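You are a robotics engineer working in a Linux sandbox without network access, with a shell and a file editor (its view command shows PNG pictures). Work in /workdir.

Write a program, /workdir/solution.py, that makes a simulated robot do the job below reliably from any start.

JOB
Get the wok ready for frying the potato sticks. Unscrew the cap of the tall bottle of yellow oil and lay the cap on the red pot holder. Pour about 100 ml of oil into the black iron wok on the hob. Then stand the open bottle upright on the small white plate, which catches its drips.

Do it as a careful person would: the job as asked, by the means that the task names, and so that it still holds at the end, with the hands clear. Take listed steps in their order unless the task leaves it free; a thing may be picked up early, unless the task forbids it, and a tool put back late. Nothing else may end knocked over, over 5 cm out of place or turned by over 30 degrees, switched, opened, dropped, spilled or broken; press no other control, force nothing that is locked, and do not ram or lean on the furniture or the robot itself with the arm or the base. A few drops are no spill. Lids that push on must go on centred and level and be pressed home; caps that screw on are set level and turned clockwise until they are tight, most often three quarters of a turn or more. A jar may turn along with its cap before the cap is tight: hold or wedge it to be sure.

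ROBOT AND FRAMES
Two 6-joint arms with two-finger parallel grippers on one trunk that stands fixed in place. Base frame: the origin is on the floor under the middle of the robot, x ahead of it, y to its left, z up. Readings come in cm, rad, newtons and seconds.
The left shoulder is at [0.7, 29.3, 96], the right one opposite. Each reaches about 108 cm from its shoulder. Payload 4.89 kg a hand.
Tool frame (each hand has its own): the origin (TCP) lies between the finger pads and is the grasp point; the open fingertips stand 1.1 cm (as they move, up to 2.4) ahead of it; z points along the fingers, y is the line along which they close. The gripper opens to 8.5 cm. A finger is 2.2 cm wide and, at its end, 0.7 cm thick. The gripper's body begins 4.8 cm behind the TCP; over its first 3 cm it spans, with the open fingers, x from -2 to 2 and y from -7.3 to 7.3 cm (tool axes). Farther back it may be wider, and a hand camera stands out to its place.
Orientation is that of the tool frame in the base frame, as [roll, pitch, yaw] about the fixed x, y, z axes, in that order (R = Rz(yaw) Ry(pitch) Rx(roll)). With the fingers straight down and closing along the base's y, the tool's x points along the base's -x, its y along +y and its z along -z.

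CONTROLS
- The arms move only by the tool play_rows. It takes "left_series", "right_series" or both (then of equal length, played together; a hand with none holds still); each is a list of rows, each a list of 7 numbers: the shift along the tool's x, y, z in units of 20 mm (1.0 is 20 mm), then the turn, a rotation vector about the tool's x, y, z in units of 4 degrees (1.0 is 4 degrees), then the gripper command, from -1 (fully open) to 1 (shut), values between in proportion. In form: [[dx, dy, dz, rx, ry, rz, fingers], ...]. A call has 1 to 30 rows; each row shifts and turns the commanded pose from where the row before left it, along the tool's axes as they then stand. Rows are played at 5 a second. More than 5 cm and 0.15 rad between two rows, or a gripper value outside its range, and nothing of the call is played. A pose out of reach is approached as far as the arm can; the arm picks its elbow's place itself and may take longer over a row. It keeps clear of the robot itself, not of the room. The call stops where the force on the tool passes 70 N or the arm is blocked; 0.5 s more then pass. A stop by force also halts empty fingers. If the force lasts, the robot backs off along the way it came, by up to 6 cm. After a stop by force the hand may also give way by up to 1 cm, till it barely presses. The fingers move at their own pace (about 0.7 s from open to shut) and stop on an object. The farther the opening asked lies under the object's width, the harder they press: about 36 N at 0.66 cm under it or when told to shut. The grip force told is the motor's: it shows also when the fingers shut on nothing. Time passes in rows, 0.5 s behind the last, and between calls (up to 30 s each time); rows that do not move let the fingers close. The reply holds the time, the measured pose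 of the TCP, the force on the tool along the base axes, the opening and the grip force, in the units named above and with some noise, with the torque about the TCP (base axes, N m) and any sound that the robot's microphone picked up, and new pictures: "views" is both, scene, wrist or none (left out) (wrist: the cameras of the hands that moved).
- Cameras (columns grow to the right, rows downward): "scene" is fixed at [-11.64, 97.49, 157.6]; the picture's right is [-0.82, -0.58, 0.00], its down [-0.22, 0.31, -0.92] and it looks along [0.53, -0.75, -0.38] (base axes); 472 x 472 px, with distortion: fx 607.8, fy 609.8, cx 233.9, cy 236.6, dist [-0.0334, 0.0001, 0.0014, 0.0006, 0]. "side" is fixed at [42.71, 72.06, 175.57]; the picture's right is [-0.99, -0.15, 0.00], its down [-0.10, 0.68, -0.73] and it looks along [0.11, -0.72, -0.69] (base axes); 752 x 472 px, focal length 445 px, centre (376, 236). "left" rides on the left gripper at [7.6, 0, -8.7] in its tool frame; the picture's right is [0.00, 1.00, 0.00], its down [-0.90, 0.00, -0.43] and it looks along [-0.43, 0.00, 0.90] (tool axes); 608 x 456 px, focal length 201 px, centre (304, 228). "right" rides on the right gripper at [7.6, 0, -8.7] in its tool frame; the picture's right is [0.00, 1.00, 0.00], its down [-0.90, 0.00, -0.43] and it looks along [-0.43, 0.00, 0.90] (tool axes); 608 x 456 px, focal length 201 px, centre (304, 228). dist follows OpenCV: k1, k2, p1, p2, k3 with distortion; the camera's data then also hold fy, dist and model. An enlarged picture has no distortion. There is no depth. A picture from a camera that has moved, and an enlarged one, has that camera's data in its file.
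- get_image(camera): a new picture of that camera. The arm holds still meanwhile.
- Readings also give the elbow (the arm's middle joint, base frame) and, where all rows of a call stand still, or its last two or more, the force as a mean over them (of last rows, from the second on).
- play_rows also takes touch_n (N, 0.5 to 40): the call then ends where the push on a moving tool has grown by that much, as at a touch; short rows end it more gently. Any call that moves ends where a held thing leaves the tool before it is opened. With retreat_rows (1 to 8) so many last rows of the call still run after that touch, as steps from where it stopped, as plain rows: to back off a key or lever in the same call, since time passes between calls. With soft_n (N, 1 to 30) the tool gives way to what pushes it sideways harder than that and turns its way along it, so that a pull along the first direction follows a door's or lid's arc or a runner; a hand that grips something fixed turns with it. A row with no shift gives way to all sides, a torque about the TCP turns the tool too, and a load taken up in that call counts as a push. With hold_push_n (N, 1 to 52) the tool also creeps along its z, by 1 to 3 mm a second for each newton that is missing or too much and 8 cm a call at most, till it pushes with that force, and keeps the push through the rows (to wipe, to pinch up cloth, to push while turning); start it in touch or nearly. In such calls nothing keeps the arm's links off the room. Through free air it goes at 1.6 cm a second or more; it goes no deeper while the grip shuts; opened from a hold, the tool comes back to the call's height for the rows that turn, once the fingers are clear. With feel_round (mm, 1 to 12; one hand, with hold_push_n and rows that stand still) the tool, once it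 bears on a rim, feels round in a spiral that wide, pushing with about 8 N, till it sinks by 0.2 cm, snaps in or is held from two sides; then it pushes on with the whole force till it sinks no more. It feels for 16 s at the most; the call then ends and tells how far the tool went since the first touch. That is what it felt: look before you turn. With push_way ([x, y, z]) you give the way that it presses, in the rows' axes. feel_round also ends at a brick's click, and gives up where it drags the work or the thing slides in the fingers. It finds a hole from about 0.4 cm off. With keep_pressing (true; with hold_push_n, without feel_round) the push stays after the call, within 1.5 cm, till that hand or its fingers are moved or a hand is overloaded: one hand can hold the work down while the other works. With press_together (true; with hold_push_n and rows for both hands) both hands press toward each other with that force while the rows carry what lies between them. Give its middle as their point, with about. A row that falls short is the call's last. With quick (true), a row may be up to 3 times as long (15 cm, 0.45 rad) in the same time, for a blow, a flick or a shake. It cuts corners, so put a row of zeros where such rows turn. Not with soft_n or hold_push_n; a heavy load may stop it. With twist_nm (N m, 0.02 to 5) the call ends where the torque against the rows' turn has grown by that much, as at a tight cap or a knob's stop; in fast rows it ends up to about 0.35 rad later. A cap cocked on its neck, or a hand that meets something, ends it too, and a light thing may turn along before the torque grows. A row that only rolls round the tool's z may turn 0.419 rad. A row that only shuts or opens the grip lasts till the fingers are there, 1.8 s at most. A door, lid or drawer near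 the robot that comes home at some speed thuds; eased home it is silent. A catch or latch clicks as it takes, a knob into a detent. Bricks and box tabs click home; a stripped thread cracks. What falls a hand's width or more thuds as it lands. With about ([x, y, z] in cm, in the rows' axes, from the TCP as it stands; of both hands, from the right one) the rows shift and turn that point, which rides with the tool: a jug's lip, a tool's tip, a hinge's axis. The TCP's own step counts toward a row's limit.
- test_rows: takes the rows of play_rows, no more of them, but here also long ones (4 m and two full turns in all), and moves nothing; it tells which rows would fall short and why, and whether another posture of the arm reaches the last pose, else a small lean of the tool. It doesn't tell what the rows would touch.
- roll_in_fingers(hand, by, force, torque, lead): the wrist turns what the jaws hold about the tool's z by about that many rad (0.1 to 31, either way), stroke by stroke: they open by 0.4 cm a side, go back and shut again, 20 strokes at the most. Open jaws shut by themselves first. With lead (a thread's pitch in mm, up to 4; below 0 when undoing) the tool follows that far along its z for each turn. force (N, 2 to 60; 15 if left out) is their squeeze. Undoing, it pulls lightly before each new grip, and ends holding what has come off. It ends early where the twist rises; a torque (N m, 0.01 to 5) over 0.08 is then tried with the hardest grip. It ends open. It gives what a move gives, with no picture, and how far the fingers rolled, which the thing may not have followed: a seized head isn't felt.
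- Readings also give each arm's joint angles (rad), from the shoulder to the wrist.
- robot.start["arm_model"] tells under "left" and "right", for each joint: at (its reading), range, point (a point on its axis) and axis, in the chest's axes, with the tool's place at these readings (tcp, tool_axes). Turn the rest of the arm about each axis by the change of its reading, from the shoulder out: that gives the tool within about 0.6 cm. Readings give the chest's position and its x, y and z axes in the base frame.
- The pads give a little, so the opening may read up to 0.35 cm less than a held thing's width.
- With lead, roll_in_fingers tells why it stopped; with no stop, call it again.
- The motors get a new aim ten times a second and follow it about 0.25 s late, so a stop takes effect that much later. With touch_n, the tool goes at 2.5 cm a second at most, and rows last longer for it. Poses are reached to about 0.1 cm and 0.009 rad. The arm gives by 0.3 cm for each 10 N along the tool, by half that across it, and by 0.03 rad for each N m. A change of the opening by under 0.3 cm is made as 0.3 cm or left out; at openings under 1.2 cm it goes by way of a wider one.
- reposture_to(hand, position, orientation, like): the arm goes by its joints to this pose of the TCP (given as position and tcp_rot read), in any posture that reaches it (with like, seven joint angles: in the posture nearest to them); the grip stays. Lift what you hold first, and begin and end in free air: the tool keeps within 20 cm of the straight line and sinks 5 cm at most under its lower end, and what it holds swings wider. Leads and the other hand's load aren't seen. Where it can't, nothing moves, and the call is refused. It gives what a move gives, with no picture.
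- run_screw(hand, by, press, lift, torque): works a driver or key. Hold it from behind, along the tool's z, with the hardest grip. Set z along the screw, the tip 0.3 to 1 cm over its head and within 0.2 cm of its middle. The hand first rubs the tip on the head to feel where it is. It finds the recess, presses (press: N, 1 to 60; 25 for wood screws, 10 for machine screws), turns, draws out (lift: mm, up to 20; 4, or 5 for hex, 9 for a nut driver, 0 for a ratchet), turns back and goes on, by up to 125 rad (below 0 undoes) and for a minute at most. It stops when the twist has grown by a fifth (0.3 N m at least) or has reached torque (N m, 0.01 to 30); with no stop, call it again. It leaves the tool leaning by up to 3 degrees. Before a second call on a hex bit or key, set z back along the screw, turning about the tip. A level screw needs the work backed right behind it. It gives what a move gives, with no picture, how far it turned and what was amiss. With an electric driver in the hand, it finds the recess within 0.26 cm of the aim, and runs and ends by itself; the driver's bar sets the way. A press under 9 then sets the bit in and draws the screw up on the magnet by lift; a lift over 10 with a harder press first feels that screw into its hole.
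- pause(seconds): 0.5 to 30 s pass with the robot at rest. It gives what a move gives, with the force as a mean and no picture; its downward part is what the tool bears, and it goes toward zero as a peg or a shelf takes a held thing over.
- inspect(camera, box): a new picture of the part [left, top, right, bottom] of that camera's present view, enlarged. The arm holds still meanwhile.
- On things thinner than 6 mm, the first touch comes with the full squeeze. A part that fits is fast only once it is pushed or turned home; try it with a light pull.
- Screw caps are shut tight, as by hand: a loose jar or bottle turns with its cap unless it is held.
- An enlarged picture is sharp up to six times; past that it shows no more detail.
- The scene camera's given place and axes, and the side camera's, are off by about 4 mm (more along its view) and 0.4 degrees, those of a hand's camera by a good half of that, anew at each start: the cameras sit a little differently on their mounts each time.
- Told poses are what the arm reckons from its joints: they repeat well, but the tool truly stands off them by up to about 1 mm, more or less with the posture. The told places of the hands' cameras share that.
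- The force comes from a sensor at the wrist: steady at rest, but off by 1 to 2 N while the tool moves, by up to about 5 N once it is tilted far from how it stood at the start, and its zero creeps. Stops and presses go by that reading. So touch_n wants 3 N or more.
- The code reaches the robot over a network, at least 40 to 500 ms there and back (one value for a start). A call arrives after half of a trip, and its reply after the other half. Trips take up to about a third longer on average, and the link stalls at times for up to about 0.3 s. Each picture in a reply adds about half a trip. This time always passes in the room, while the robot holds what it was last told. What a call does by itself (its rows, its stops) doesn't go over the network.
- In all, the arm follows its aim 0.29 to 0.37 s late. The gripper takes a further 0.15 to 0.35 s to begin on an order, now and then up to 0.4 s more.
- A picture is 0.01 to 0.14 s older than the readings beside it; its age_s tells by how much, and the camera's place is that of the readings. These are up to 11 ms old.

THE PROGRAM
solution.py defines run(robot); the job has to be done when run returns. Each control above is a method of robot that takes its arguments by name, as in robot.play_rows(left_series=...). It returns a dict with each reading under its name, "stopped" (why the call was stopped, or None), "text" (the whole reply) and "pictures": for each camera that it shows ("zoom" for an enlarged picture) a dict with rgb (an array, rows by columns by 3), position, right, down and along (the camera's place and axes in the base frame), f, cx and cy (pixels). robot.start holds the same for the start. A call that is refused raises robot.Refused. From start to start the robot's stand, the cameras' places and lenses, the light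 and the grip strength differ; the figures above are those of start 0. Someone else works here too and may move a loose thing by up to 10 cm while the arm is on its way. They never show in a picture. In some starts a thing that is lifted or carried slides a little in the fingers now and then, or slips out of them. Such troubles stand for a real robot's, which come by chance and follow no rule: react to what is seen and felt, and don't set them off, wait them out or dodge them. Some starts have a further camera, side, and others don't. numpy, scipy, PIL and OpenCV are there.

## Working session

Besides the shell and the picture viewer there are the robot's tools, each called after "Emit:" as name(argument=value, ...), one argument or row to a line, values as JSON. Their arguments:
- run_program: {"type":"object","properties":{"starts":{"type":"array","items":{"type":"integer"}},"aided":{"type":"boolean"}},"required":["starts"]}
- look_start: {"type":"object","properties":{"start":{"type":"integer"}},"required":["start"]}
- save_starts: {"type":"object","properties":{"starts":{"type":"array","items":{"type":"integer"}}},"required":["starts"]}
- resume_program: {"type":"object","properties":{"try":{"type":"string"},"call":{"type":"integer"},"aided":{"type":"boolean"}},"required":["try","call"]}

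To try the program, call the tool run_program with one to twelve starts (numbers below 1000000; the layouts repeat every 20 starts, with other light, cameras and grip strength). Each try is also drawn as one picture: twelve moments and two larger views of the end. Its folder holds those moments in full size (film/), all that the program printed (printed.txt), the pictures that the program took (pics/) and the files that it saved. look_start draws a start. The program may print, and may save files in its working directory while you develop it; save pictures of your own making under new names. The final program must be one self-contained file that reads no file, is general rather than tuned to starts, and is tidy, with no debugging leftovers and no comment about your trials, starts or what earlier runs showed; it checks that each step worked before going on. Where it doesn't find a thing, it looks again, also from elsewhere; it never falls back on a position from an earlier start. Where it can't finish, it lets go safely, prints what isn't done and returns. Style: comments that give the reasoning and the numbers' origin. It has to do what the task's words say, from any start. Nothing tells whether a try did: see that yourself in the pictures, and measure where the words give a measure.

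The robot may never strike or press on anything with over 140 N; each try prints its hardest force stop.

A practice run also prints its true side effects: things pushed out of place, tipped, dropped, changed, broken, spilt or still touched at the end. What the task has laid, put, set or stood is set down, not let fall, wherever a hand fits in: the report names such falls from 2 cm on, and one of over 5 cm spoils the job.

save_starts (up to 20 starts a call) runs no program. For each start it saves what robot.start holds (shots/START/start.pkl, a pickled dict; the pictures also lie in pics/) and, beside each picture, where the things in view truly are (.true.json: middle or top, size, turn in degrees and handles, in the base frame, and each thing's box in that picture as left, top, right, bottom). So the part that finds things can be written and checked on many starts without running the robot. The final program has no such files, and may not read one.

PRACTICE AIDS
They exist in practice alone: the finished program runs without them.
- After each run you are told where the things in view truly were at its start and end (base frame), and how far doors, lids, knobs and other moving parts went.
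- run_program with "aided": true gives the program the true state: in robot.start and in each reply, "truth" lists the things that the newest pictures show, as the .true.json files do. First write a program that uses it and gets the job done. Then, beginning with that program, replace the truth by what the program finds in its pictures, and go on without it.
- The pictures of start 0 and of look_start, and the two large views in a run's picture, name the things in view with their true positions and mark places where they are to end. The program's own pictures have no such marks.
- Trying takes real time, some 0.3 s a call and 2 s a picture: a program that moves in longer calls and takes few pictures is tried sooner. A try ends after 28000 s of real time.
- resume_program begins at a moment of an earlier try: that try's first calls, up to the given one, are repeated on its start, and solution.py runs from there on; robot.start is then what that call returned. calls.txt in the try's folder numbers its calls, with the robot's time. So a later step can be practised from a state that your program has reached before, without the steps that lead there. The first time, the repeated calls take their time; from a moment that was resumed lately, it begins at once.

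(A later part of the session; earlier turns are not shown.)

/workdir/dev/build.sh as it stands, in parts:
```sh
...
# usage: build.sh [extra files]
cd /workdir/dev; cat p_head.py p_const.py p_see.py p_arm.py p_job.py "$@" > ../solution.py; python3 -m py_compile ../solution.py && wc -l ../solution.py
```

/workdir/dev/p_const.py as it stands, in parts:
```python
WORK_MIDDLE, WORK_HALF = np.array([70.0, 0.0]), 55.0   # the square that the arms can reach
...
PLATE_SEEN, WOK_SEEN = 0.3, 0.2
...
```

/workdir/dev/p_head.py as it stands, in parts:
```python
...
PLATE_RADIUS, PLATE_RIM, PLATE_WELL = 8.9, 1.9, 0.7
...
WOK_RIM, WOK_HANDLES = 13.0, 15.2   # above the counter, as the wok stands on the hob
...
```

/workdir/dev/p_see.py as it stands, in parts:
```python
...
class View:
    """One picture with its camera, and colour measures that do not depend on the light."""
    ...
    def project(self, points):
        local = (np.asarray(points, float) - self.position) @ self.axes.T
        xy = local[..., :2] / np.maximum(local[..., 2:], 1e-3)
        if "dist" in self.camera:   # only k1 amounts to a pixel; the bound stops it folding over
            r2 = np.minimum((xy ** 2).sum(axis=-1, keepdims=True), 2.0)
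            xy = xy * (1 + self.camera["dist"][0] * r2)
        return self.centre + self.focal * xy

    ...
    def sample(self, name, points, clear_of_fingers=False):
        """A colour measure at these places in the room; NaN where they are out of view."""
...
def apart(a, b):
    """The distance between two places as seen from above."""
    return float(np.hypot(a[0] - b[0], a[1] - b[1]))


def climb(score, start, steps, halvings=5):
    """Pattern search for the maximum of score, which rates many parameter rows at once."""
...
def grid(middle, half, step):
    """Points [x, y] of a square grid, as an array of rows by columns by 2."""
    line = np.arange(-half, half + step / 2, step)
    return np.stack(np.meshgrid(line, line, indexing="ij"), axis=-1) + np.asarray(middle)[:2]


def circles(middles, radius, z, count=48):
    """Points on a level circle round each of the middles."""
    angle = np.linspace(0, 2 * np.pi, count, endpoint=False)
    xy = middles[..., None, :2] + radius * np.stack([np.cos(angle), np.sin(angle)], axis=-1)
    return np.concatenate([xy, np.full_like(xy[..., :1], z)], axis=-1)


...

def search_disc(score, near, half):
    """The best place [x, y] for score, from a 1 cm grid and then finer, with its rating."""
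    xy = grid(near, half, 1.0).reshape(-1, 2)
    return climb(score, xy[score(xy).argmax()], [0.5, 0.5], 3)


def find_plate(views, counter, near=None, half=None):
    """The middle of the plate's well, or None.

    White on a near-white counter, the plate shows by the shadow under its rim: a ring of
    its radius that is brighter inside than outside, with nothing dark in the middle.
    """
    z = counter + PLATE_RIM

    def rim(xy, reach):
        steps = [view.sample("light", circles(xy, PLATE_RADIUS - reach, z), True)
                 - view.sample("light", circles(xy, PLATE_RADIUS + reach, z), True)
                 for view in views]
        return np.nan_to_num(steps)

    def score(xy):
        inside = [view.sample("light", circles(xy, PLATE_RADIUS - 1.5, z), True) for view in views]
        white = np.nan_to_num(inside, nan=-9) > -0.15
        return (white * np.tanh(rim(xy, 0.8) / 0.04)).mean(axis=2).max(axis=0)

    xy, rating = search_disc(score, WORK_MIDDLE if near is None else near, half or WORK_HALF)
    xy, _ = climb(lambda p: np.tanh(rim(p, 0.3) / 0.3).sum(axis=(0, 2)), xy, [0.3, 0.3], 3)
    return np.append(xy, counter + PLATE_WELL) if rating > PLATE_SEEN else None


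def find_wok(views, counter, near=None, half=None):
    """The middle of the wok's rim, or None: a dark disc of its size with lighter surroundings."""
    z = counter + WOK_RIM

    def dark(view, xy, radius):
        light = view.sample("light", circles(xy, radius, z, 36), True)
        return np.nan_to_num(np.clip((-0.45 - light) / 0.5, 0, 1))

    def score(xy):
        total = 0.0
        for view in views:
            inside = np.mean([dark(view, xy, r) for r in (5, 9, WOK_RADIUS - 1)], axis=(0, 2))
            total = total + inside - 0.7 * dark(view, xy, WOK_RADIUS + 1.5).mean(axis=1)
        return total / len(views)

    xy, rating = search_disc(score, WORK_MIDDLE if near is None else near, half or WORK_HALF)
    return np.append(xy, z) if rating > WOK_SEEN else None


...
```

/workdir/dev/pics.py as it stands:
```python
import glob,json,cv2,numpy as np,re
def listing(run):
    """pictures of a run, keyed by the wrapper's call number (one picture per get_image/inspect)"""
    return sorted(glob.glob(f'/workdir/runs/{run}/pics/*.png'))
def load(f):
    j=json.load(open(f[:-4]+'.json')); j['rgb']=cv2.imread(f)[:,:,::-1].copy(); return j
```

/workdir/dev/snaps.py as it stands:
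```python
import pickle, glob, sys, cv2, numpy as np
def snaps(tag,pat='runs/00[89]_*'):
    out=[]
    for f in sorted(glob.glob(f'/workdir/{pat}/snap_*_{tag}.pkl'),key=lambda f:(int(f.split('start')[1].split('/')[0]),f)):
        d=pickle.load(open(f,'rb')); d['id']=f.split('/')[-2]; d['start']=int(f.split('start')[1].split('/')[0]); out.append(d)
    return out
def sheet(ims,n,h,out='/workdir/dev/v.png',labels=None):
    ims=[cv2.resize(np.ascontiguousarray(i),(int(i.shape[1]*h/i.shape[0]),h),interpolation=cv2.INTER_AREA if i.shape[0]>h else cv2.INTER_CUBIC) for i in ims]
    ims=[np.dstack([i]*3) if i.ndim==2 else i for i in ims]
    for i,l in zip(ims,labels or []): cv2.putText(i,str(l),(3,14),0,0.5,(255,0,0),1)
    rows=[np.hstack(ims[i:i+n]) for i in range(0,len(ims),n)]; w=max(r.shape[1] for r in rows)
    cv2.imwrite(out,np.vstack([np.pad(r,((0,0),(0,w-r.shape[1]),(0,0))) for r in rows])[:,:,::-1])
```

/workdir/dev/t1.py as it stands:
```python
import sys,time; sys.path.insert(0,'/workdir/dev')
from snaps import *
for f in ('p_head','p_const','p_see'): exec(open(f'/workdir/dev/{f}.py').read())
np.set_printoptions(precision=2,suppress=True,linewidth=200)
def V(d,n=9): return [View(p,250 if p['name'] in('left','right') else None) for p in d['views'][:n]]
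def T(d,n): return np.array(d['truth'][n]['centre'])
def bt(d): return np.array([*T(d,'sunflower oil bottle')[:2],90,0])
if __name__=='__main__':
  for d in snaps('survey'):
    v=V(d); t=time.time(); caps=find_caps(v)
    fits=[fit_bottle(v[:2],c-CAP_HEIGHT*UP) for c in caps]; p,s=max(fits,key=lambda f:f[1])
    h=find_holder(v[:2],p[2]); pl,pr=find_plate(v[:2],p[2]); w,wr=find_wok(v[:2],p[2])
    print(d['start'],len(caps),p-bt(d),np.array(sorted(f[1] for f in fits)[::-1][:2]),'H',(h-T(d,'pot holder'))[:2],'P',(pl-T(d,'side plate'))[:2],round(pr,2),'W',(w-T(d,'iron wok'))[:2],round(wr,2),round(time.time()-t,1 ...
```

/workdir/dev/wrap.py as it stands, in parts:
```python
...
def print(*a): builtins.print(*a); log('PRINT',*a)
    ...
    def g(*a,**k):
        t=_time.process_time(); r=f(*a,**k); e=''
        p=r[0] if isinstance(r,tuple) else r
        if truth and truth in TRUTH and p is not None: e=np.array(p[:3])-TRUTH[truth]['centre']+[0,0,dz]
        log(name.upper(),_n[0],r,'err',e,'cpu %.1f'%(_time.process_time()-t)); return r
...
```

View /workdir/dev/v.png

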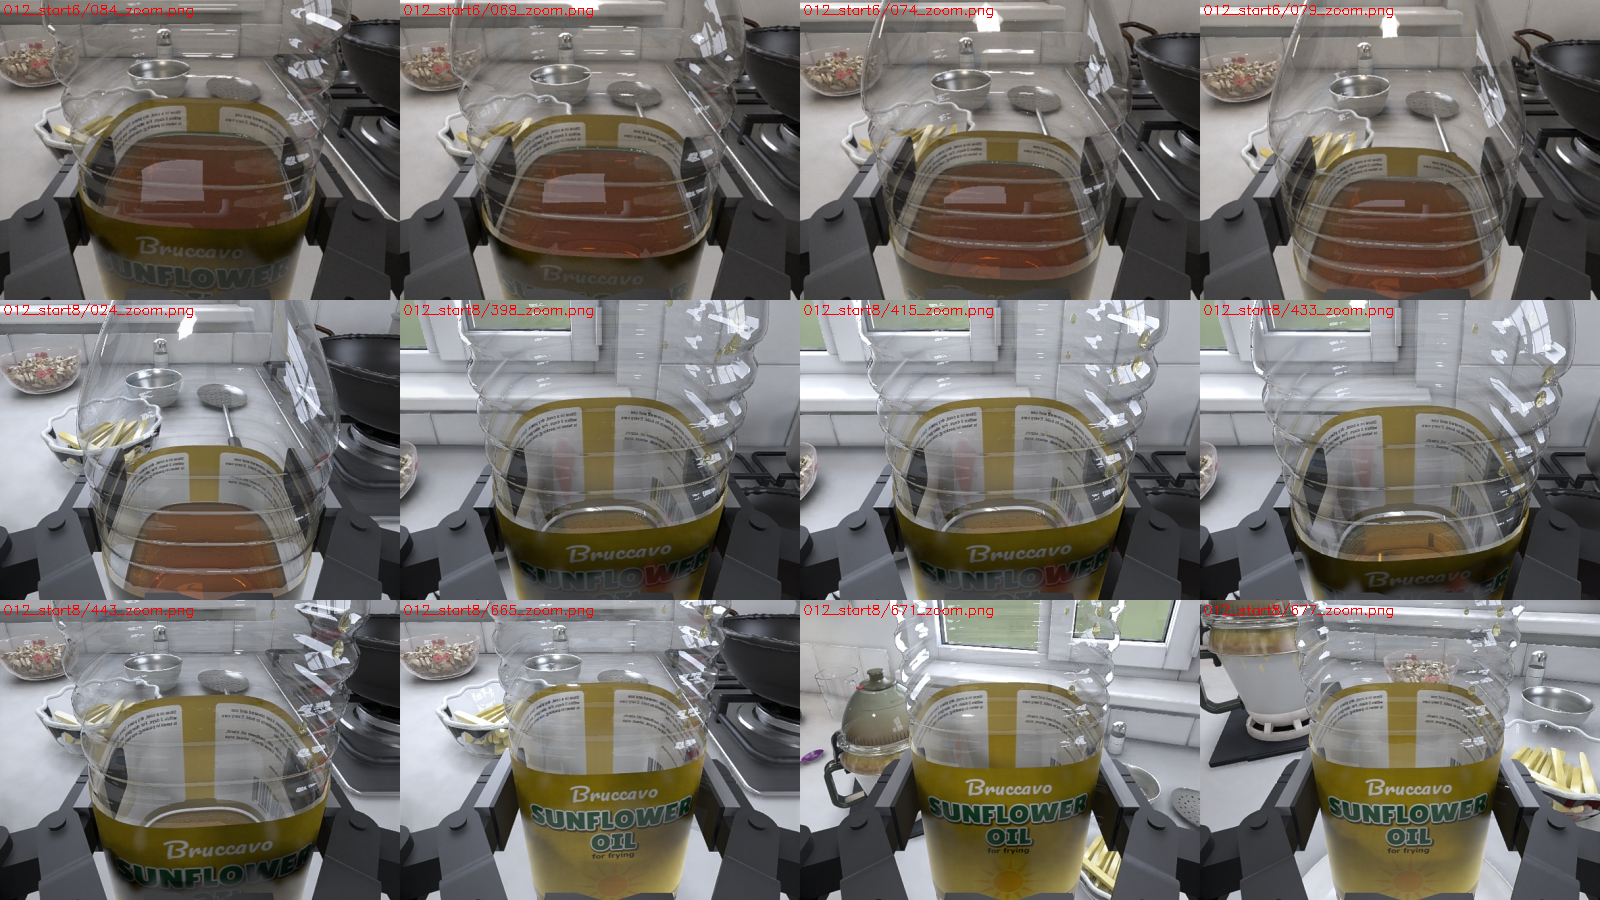

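```bash
cd /workdir/dev; cat > t7.py <<'E'
from t1 import *
import pics
fs=['/workdir/runs/012_start6/pics/004_left.png','/workdir/runs/012_start6/pics/005_right.png']
vs=[View(pics.load(f),250) for f in fs]; ims=[]
for v in vs:
    im=v.camera['rgb'].copy()
    for c,col in (((87.5,21.5),(255,0,0)),((56,27),(0,160,0))):
        for p in v.project(circles(np.array(c),8.9,91.9)): cv2.circle(im,tuple(int(x) for x in p),1,col,-1)
        z=91.9; xy=np.array([c])
        st=v.sample("light", circles(xy, 8.1, z), True)-v.sample("light", circles(xy, 9.7, z), True)
        print(c,np.nan_to_num(np.tanh(st/0.04)).mean().round(2),np.nanmedian(v.sample("light", circles(xy, 7.4, z), True)).round(2),np.nanmin(v.sample("light", circles(xy, 7.4, z), True)).round(2))
    ims.append(im)
sheet(ims,2,560)
E
python3 t7.py
```

```text
(87.5, 21.5) -0.01 0.1 -0.56
(56, 27) 0.65 0.2 0.13
(87.5, 21.5) 0.67 0.07 -0.2
(56, 27) 0.68 0.22 0.14
```

View /workdir/dev/v.png

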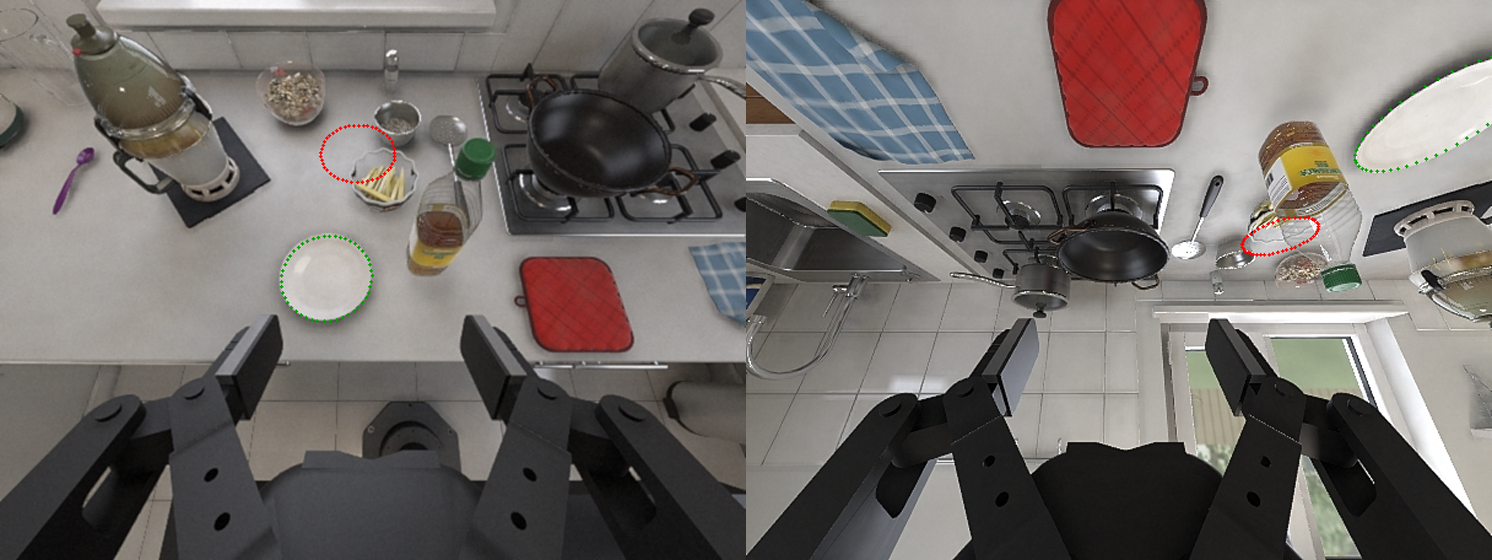

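```bash
cd /workdir/dev; python3 - <<'E'
s=open('p_see.py').read()
old=s[s.index('def search_disc('):s.index('def find_wok(')]
new='''def search_disc(score, near, half):
    """The best place [x, y] for score, from the peaks on a 1 cm grid, with its rating."""
    xy = grid(near, half, 1.0)
    rough = score(xy.reshape(-1, 2)).reshape(xy.shape[:2])
    peaks = rough == ndimage.maximum_filter(rough, 5)
    starts = xy[peaks][np.argsort(-rough[peaks])[:6]]
    return max((climb(score, start, [0.5, 0.5], 3) for start in starts), key=lambda fit: fit[1])


def find_plate(views, counter, near=WORK_MIDDLE, half=WORK_HALF):
    """The middle of the plate's well, or None.

    White on a near-white counter, the plate shows by the shadow under its rim: a ring of
    its radius that is brighter inside than outside, round an evenly bright disc.
    """
    def light(xy, radius):   # views by places by points of the ring
        ring = circles(xy, radius, counter + PLATE_RIM)
        return np.array([view.sample("light", ring, True) for view in views])

    def rim(xy, reach):
        return light(xy, PLATE_RADIUS - reach) - light(xy, PLATE_RADIUS + reach)

    def score(xy):
        inside = np.nan_to_num([light(xy, r) for r in (5.0, 6.5, 7.8)], nan=-9)
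        usual = np.percentile(inside, 70, axis=(0, 3), keepdims=True)
        even = (abs(inside - usual) < 0.12).all(axis=0) & (usual[0] > -0.15)
        step = rim(xy, 0.8)
        in_view = np.isfinite(step).mean(axis=2).sum(axis=0)
        return np.nansum(even * np.tanh(step / 0.04), axis=(0, 2)) / 48 / np.maximum(in_view, 1)

    xy, rating = search_disc(score, near, half)
    xy, _ = climb(lambda p: np.nansum(np.tanh(rim(p, 0.3) / 0.3), axis=(0, 2)), xy, [0.3, 0.3], 3)
    return np.append(xy, counter + PLATE_WELL) if rating > PLATE_SEEN else None


'''
s=s.replace(old,new)
s=s.replace('def find_wok(views, counter, near=None, half=None):','def find_wok(views, counter, near=WORK_MIDDLE, half=WORK_HALF):')
s=s.replace('search_disc(score, WORK_MIDDLE if near is None else near, half or WORK_HALF)','search_disc(score, near, half)')
open('p_see.py','w').write(s)
E
cat > t7.py <<'E'
from t1 import *
import t1,pics
last={}
_sd=t1.search_disc
def sd(score,near,half):
    xy,r=_sd(score,near,half); g=grid(near,half,1.0).reshape(-1,2); s=score(g); far=np.linalg.norm(g-last['t'][:2],axis=1)>5
    last['r']=r; last['f']=max(climb(score,g[far][i],[.5,.5],2)[1] if np.linalg.norm(climb(score,g[far][i],[.5,.5],2)[0]-last['t'][:2])>4 else 0 for i in np.argsort(-s[far])[:4]); return xy,r
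t1.search_disc=sd; t1.PLATE_SEEN=0; t1.WOK_SEEN=0
def test(name,sets,f=find_plate,**k):
    R=[]
    for vs,t in sets:
        last['t']=t; p=f(vs,90+np.random.uniform(-.4,.4),**k); R.append([apart(p,t),last['r'],last['f']])
    R=np.array(R); print(name,len(R),'err max %.2f'%R[:,0].max(),'true min %.2f med %.2f'%(R[:,1].min(),np.median(R[:,1])),'false max %.2f med %.2f'%(R[:,2].max(),np.median(R[:,2])))
def S(tag,sl,n='side plate'): return [(V(d)[sl],T(d,n)) for d in snaps(tag)]
if __name__=='__main__':
    extra=[([View(pics.load(f'/workdir/runs/012_start{s}/pics/{n}.png'),250) for n in('004_left','005_right')],np.array(t)) for s,t in ((6,(56,27)),(3,(56,27)),(8,(61,27)),(11,(61,22)))]
    test('survey',S('survey',slice(0,2))+extra)
    test('survey left',S('survey',slice(0,1)))
    test('survey scene',S('survey',slice(2,3)))
    test('survey fixed',S('survey',slice(2,4)))
    test('overplate right',S('overplate',slice(1,2)))
    test('end',S('end',slice(0,2)))
    test('wok survey',S('survey',slice(0,2),'iron wok'),find_wok)
    test('wok right',S('wok',slice(0,1),'iron wok'),find_wok)
    test('wok atwok',S('atwok',slice(0,1),'iron wok'),find_wok)
    test('wok fixed',S('survey',slice(2,4),'iron wok'),find_wok)
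E
python3 t7.py
```

```text
survey 16 err max 0.80 true min 0.88 med 0.98 false max 0.65 med 0.61
survey left 12 err max 0.69 true min 0.70 med 0.99 false max 0.63 med 0.57
survey scene 12 err max 2.18 true min 0.81 med 0.99 false max 0.65 med 0.59
survey fixed 12 err max 69.58 true min 0.54 med 0.81 false max 0.64 med 0.51
overplate right 12 err max 53.80 true min 0.60 med 0.76 false max 0.71 med 0.63
end 12 err max 66.91 true min 0.57 med 0.61 false max 0.66 med 0.61
wok survey 12 err max 2.07 true min 0.48 med 0.52 false max 0.49 med 0.48
wok right 12 err max 3.50 true min 0.68 med 0.72 false max 0.58 med 0.51
wok atwok 12 err max 3.13 true min 0.69 med 0.72 false max 0.69 med 0.54
wok fixed 12 err max 25.08 true min 0.43 med 0.61 false max 0.54 med 0.49
```

```bash
cd /workdir/dev; cat > t8.py <<'E'
from t1 import *
import pics
def mk(views,counter,reach,scale,tol,sub):
    def light(xy, radius):
        ring = circles(xy, radius, counter + PLATE_RIM)
        return np.array([view.sample("light", ring, True) for view in views])
    def rim(xy, reach): return light(xy, PLATE_RADIUS - reach) - light(xy, PLATE_RADIUS + reach)
    def score(xy):
        inside = np.nan_to_num([light(xy, r) for r in (5.0, 6.5, 7.8)], nan=-9)
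        usual = np.percentile(inside, 70, axis=(0, 3), keepdims=True)
        even = (abs(inside - usual) < tol).all(axis=0) & (usual[0] > -0.15)
        step = rim(xy, reach)
        in_view = np.isfinite(step).mean(axis=2).sum(axis=0)
        return np.nansum(even * np.tanh((step-sub) / scale), axis=(0, 2)) / 48 / np.maximum(in_view, 1)
    return score
def S(tag,sl,n='side plate'): return [(V(d)[sl],T(d,n)) for d in snaps(tag)][::2]
sets=dict(survey=S('survey',slice(0,2)),scene=S('survey',slice(2,3)),over=S('overplate',slice(1,2)),end=S('end',slice(0,2)))
for par in ((0.8,0.04,0.12,0),(0.8,0.1,0.12,0),(0.8,0.05,0.12,0.04),(0.5,0.05,0.12,0.03),(0.5,0.1,0.2,0.0),(0.8,0.2,0.2,0.0)):
    out=[]
    for n,ss in sets.items():
        R=[]
        for vs,t in ss:
            sc=mk(vs,90.2,*par); r=climb(sc,t[:2],[.5,.5],3)[1]; g=grid(WORK_MIDDLE,50,1.0).reshape(-1,2); g=g[np.linalg.norm(g-t[:2],axis=1)>6]; s=sc(g)
            p,f=max((climb(sc,g[i],[.5,.5],1) for i in np.argsort(-s)[:3]),key=lambda a:a[1]); R.append([r,f,*p])
        R=np.array(R); out.append('%s %.2f/%.2f %s'%(n,R[:,0].min(),R[:,1].max(),R[R[:,1].argmax(),2:].round()))
    print(par,*out,sep=' | ')
E
python3 t8.py
```

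```text
(0.8, 0.04, 0.12, 0) | survey 0.90/0.63 [ 50. -39.] | scene 0.86/0.61 [ 52. -46.] | over 0.53/0.66 [112.   2.] | end 0.36/0.65 [ 54. -40.]
(0.8, 0.1, 0.12, 0) | survey 0.82/0.48 [ 52. -39.] | scene 0.82/0.53 [ 52. -46.] | over 0.44/0.53 [ 52. -43.] | end 0.34/0.54 [ 60. -39.]
(0.8, 0.05, 0.12, 0.04) | survey 0.82/0.22 [102.   1.] | scene 0.80/0.42 [91. 18.] | over 0.42/0.41 [104.   1.] | end 0.29/0.28 [ 60. -39.]
(0.5, 0.05, 0.12, 0.03) | survey 0.78/0.17 [ 52. -39.] | scene 0.76/0.36 [90. 16.] | over 0.46/0.30 [104.   1.] | end 0.27/0.25 [ 54. -40.]
(0.5, 0.1, 0.2, 0.0) | survey 0.80/0.43 [ 52. -39.] | scene 0.82/0.53 [92. 18.] | over 0.45/0.49 [ 56. -40.] | end 0.42/0.51 [ 60. -44.]
(0.8, 0.2, 0.2, 0.0) | survey 0.72/0.42 [ 52. -38.] | scene 0.75/0.49 [90. 16.] | over 0.38/0.50 [ 52. -44.] | end 0.37/0.49 [ 52. -44.]
```

```bash
cd /workdir/dev; python3 - <<'E'
s=open('p_see.py').read()
s=s.replace('''        step = rim(xy, 0.8)
        in_view = np.isfinite(step).mean(axis=2).sum(axis=0)
        return np.nansum(even * np.tanh(step / 0.04), axis=(0, 2)) / 48 / np.maximum(in_view, 1)''','''        step = rim(xy, 0.6) - 0.035   # bare counter shades off by that much between things
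        in_view = np.isfinite(step).sum(axis=(0, 2))
        return np.nansum(even * np.tanh(step / 0.05), axis=(0, 2)) / np.maximum(in_view, RING)''')
s=s.replace('def circles(middles, radius, z, count=48):','def circles(middles, radius, z):').replace('angle = np.linspace(0, 2 * np.pi, count, endpoint=False)\n    xy = middles','angle = np.linspace(0, 2 * np.pi, RING, endpoint=False)\n    xy = middles').replace('circles(xy, radius, z, 36)','circles(xy, radius, z)')
open('p_see.py','w').write(s)
E
echo 'RING = 48   # points on a circle that is looked for' >> p_const.py
cat > t8.py <<'E'
from t1 import *
import t1
ims=[];labs=[]
for tag,i in (('survey',0),('survey',1),('atwok',0)):
  for d in snaps(tag)[::3]:
    v=V(d)[i]; t=T(d,'iron wok'); w=find_wok([v],90,t,13); im=v.camera['rgb'].copy(); k=4
    im=cv2.resize(im,None,fx=k,fy=k,interpolation=cv2.INTER_CUBIC)
    for c,col in ((t,(0,255,0)),(w,(255,0,0))):
        if c is None: continue
        for p in v.project(circles(c,12.5,103)): cv2.circle(im,tuple(int((x+.5)*k) for x in p),2,col,-1)
    u=(v.project([*t[:2],101])*k).astype(int); h=380; im=np.pad(im,((h,h),(h,h),(0,0)))[u[1]:u[1]+2*h,u[0]:u[0]+2*h]
    ims.append(im); labs.append(None if w is None else (w-t)[:2])
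sheet(ims,4,340,labels=labs)
E
python3 t8.py
```

```text
(no output)
```

View /workdir/dev/v.png

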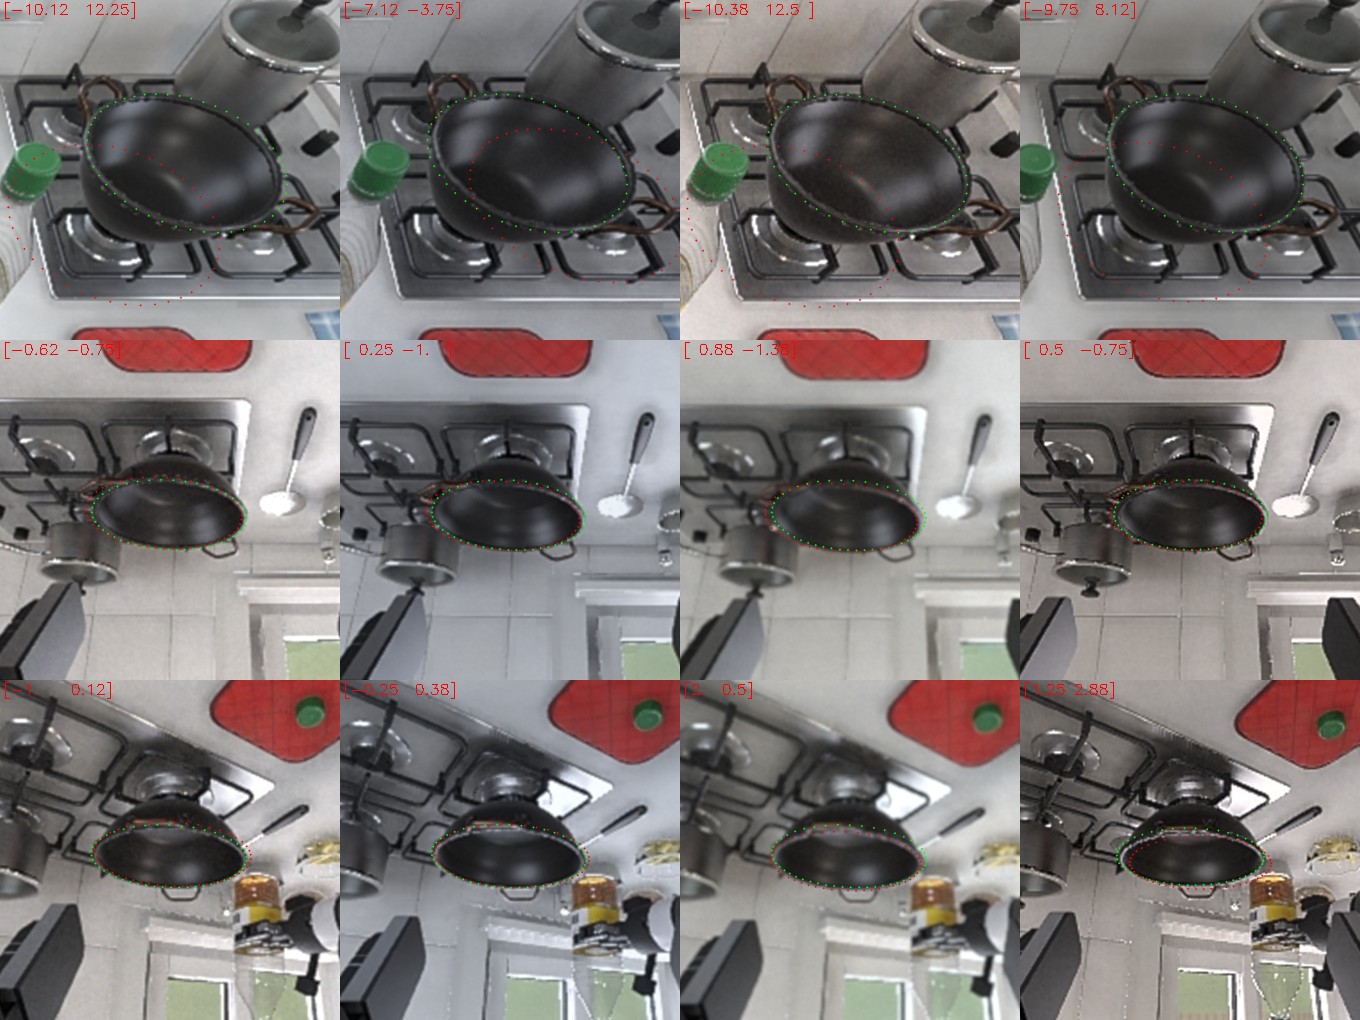

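```bash
cd /workdir/dev; cat > t8.py <<'E'
from t1 import *
def mk(views,counter,reach,scale,wrough,wdark,R=12.4):
    def light(xy, radius):
        ring = circles(xy, radius, counter + WOK_RIM)
        return np.array([view.sample("light", ring, True) for view in views])
    def score(xy):
        inside=np.array([light(xy,r) for r in (4.5,6,7.5,9,10.5)])
        dark=np.clip((-0.45-inside)/0.5,0,1).mean(axis=0)
        rough=np.clip(abs(np.diff(inside,axis=0))/0.5,0,1).mean(axis=0)
        edge=np.tanh((light(xy,R+reach)-light(xy,R-reach))/scale)
        return np.nan_to_num(edge*dark+wdark*dark-wrough*rough).mean(axis=(0,2))
    return score
def S(tag,sl,n='iron wok'): return [(V(d)[sl],T(d,n)) for d in snaps(tag)][::2]
sets=dict(survey=S('survey',slice(0,2)),left=S('survey',slice(0,1)),fixed=S('survey',slice(2,4)),atwok=S('atwok',slice(0,1)),above=S('overcap',slice(0,1)))
for par in ((0.8,0.3,0,0),(0.8,0.3,0.5,0),(0.8,0.3,1,0.5),(1.2,0.3,0.5,0),(1.2,0.3,1,0.3),(1.2,0.15,0.5,0)):
    out=[]
    for n,ss in sets.items():
        R=[]
        for vs,t in ss:
            sc=mk(vs,90.2,*par); q,r=climb(sc,t[:2],[.5,.5],3); g=grid(WORK_MIDDLE,50,1.5).reshape(-1,2); g=g[np.linalg.norm(g-t[:2],axis=1)>6]; s=sc(g)
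            R.append([r,s.max(),apart(q,t)])
        R=np.array(R); out.append('%s %.2f/%.2f d%.2f e%.1f'%(n,R[:,0].min(),R[:,1].max(),(R[:,0]-R[:,1]).min(),R[:,2].max()))
    print(par,*out,sep=' | ')
E
python3 t8.py
```

```text
(0.8, 0.3, 0, 0) | survey 0.22/0.24 d-0.02 e1.5 | left 0.38/0.41 d0.04 e2.3 | fixed 0.19/0.27 d-0.04 e1.5 | atwok 0.52/0.27 d0.30 e2.0 | above 0.00/0.19 d-0.19 e0.0
(0.8, 0.3, 0.5, 0) | survey 0.06/0.10 d-0.01 e1.5 | left 0.20/0.23 d0.05 e2.3 | fixed 0.02/0.10 d-0.06 e1.5 | atwok 0.35/0.12 d0.26 e1.9 | above 0.00/0.06 d-0.06 e0.0
(0.8, 0.3, 1, 0.5) | survey 0.35/0.36 d0.02 e1.5 | left 0.50/0.49 d0.10 e2.3 | fixed 0.21/0.36 d-0.06 e1.5 | atwok 0.63/0.27 d0.40 e1.9 | above 0.00/0.10 d-0.10 e0.0
(1.2, 0.3, 0.5, 0) | survey 0.09/0.14 d-0.04 e1.9 | left 0.29/0.24 d0.05 e2.7 | fixed 0.01/0.13 d-0.11 e1.6 | atwok 0.42/0.14 d0.30 e1.8 | above 0.00/0.10 d-0.10 e0.0
(1.2, 0.3, 1, 0.3) | survey 0.20/0.23 d-0.02 e1.2 | left 0.21/0.32 d-0.10 e2.5 | fixed 0.06/0.24 d-0.14 e1.6 | atwok 0.59/0.16 d0.44 e2.1 | above 0.00/0.11 d-0.11 e0.0
(1.2, 0.15, 0.5, 0) | survey 0.14/0.22 d-0.07 e1.8 | left 0.36/0.34 d0.03 e2.7 | fixed 0.05/0.19 d-0.11 e1.7 | atwok 0.47/0.21 d0.27 e1.7 | above 0.00/0.11 d-0.11 e0.0
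```

```bash
cd /workdir/dev; cat > t9.py <<'E'
from t1 import *
def S(tag,i,n='iron wok'): return [(V(d)[i],T(d,n)) for d in snaps(tag)]
sets=[S('survey',0),S('survey',1),S('survey',2),S('atwok',0)]
def edge(v,t,R,z,reach=0.6):
    a,b=[v.sample('light',circles(t[:2],r,z),True) for r in (R-reach,R+reach)]
    return np.nan_to_num(np.tanh((b-a)/0.3)*np.clip((-0.45-a)/0.5,0,1)).mean()
for z in (101.5,102,102.5,103,103.5):
    print(z,*['%.1f:'%R+','.join('%.2f'%np.mean([edge(v,t,R,z) for v,t in s]) for s in sets) for R in (11.6,12,12.4,12.8)],sep='   ')
print(snaps('survey')[0]['truth']['iron wok'])
E
python3 t9.py
```

```text
101.5   11.6:0.29,0.18,0.09,0.25   12.0:0.29,0.21,0.12,0.28   12.4:0.27,0.22,0.15,0.24   12.8:0.22,0.22,0.16,0.21
102   11.6:0.17,0.08,0.12,0.15   12.0:0.17,0.06,0.18,0.17   12.4:0.12,0.09,0.19,0.16   12.8:0.09,0.12,0.15,0.14
102.5   11.6:0.00,-0.05,0.22,0.03   12.0:-0.03,-0.05,0.16,0.13   12.4:0.04,0.05,0.11,0.27   12.8:0.13,0.20,0.10,0.35
103   11.6:0.19,0.16,0.28,0.41   12.0:0.06,0.19,0.21,0.45   12.4:0.06,0.20,0.10,0.45   12.8:0.10,0.26,0.07,0.41
103.5   11.6:0.38,0.53,0.29,0.76   12.0:0.36,0.44,0.27,0.45   12.4:0.27,0.19,0.20,0.17   12.8:0.11,0.02,0.16,0.07
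{'name': 'iron wok', 'centre': [84.0, -28.5, 100.0], 'size': [32.9, 25.1, 10.4], 'yaw': 38.0, 'tilt': 0, 'foot_top_z': [94.8, 105.2], 'handles': [[96.4, -18.8, 104.6], [71.5, -38.2, 104.6]]}
```

```bash
cd /workdir/dev; sed -i 's/for z in (101.5,102,102.5,103,103.5)/for z in (103.2,103.4,103.6,103.8,104)/; s/for R in (11.6,12,12.4,12.8)/for R in (10.8,11.1,11.4,11.7)/; $d' t9.py; python3 t9.py; sed -i 's/counter + WOK_RIM/counter + 13.5/; s/R=12.4/R=11.4/; s/(4.5,6,7.5,9,10.5)/(4,5.5,7,8.5,10)/; s/,above=S(.overcap.,slice(0,1))//; s/for par in .*/for par in ((0.6,0.3,0,0),(0.6,0.3,0.5,0),(0.6,0.3,1,0.5),(0.9,0.3,0.5,0),(0.9,0.3,1,0.5),(0.6,0.15,0.5,0.3)):/; s/90.2/90.0/' t8.py; python3 t8.py
```

```text
103.2   10.8:-0.03,0.17,0.21,0.47   11.1:0.15,0.31,0.26,0.64   11.4:0.26,0.37,0.29,0.67   11.7:0.26,0.35,0.29,0.60
103.4   10.8:-0.04,0.25,0.24,0.63   11.1:0.11,0.41,0.27,0.79   11.4:0.27,0.50,0.28,0.83   11.7:0.37,0.51,0.30,0.69
103.6   10.8:-0.06,0.32,0.26,0.67   11.1:0.07,0.49,0.28,0.79   11.4:0.25,0.54,0.30,0.82   11.7:0.39,0.51,0.27,0.66
103.8   10.8:-0.08,0.36,0.26,0.65   11.1:0.05,0.48,0.28,0.67   11.4:0.22,0.51,0.26,0.66   11.7:0.38,0.44,0.26,0.55
104   10.8:-0.09,0.38,0.23,0.54   11.1:0.03,0.39,0.22,0.51   11.4:0.22,0.38,0.24,0.47   11.7:0.34,0.33,0.23,0.42
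(0.6, 0.3, 0, 0) | survey 0.31/0.22 d0.09 e1.0 | left 0.22/0.32 d-0.10 e1.3 | fixed 0.15/0.28 d-0.08 e1.7 | atwok 0.83/0.32 d0.56 e0.8
(0.6, 0.3, 0.5, 0) | survey 0.14/0.07 d0.10 e1.0 | left 0.03/0.14 d-0.11 e1.3 | fixed -0.01/0.09 d-0.06 e1.7 | atwok 0.66/0.13 d0.57 e1.0
(0.6, 0.3, 1, 0.5) | survey 0.43/0.33 d0.14 e1.0 | left 0.29/0.41 d-0.12 e1.3 | fixed 0.21/0.35 d-0.07 e1.6 | atwok 0.95/0.37 d0.58 e1.0
(0.9, 0.3, 0.5, 0) | survey 0.22/0.11 d0.12 e1.5 | left 0.04/0.18 d-0.13 e1.1 | fixed -0.01/0.14 d-0.12 e2.0 | atwok 0.68/0.19 d0.51 e1.1
(0.9, 0.3, 1, 0.5) | survey 0.52/0.37 d0.17 e1.5 | left 0.29/0.45 d-0.14 e1.0 | fixed 0.21/0.39 d-0.08 e2.0 | atwok 0.97/0.44 d0.53 e1.1
(0.6, 0.15, 0.5, 0.3) | survey 0.47/0.39 d0.08 e1.3 | left 0.47/0.49 d0.00 e2.9 | fixed 0.28/0.41 d-0.13 e1.6 | atwok 0.97/0.45 d0.59 e1.0
```

```bash
cd /workdir/dev; sed -i "s/^sets=.*/sets=dict(right=S('survey',slice(1,2)),pre=S('pre',slice(1,2)),wok=S('wok',slice(0,1)),atwok=S('atwok',slice(0,1)),scene=S('survey',slice(2,3)))/; s/for par in .*/for par in ((0.6,0.3,1,0.5),(0.8,0.3,1,0.5),(0.8,0.3,1,0.3),(0.8,0.3,1.5,0.5)):/; s/\]\[::2\]/]/; s/mk(vs,90.0/mk(vs,90+np.random.uniform(-.3,.3)/" t8.py; python3 t8.py
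```

```text
(0.6, 0.3, 1, 0.5) | right 0.58/0.45 d0.21 e1.3 | pre 0.55/0.47 d0.18 e1.4 | wok 0.91/0.36 d0.57 e1.1 | atwok 0.95/0.37 d0.62 e1.4 | scene 0.12/0.60 d-0.24 e3.9
(0.8, 0.3, 1, 0.5) | right 0.76/0.49 d0.37 e1.9 | pre 0.73/0.50 d0.34 e1.6 | wok 0.93/0.39 d0.56 e1.3 | atwok 0.96/0.42 d0.59 e1.7 | scene 0.14/0.62 d-0.43 e2.6
(0.8, 0.3, 1, 0.3) | right 0.55/0.35 d0.32 e1.5 | pre 0.55/0.34 d0.33 e1.7 | wok 0.75/0.30 d0.51 e1.1 | atwok 0.78/0.25 d0.58 e0.9 | scene 0.00/0.43 d-0.15 e3.5
(0.8, 0.3, 1.5, 0.5) | right 0.61/0.36 d0.35 e1.9 | pre 0.60/0.37 d0.33 e1.5 | wok 0.76/0.36 d0.51 e1.3 | atwok 0.80/0.23 d0.60 e1.0 | scene -0.11/0.59 d-0.52 e1.8
```

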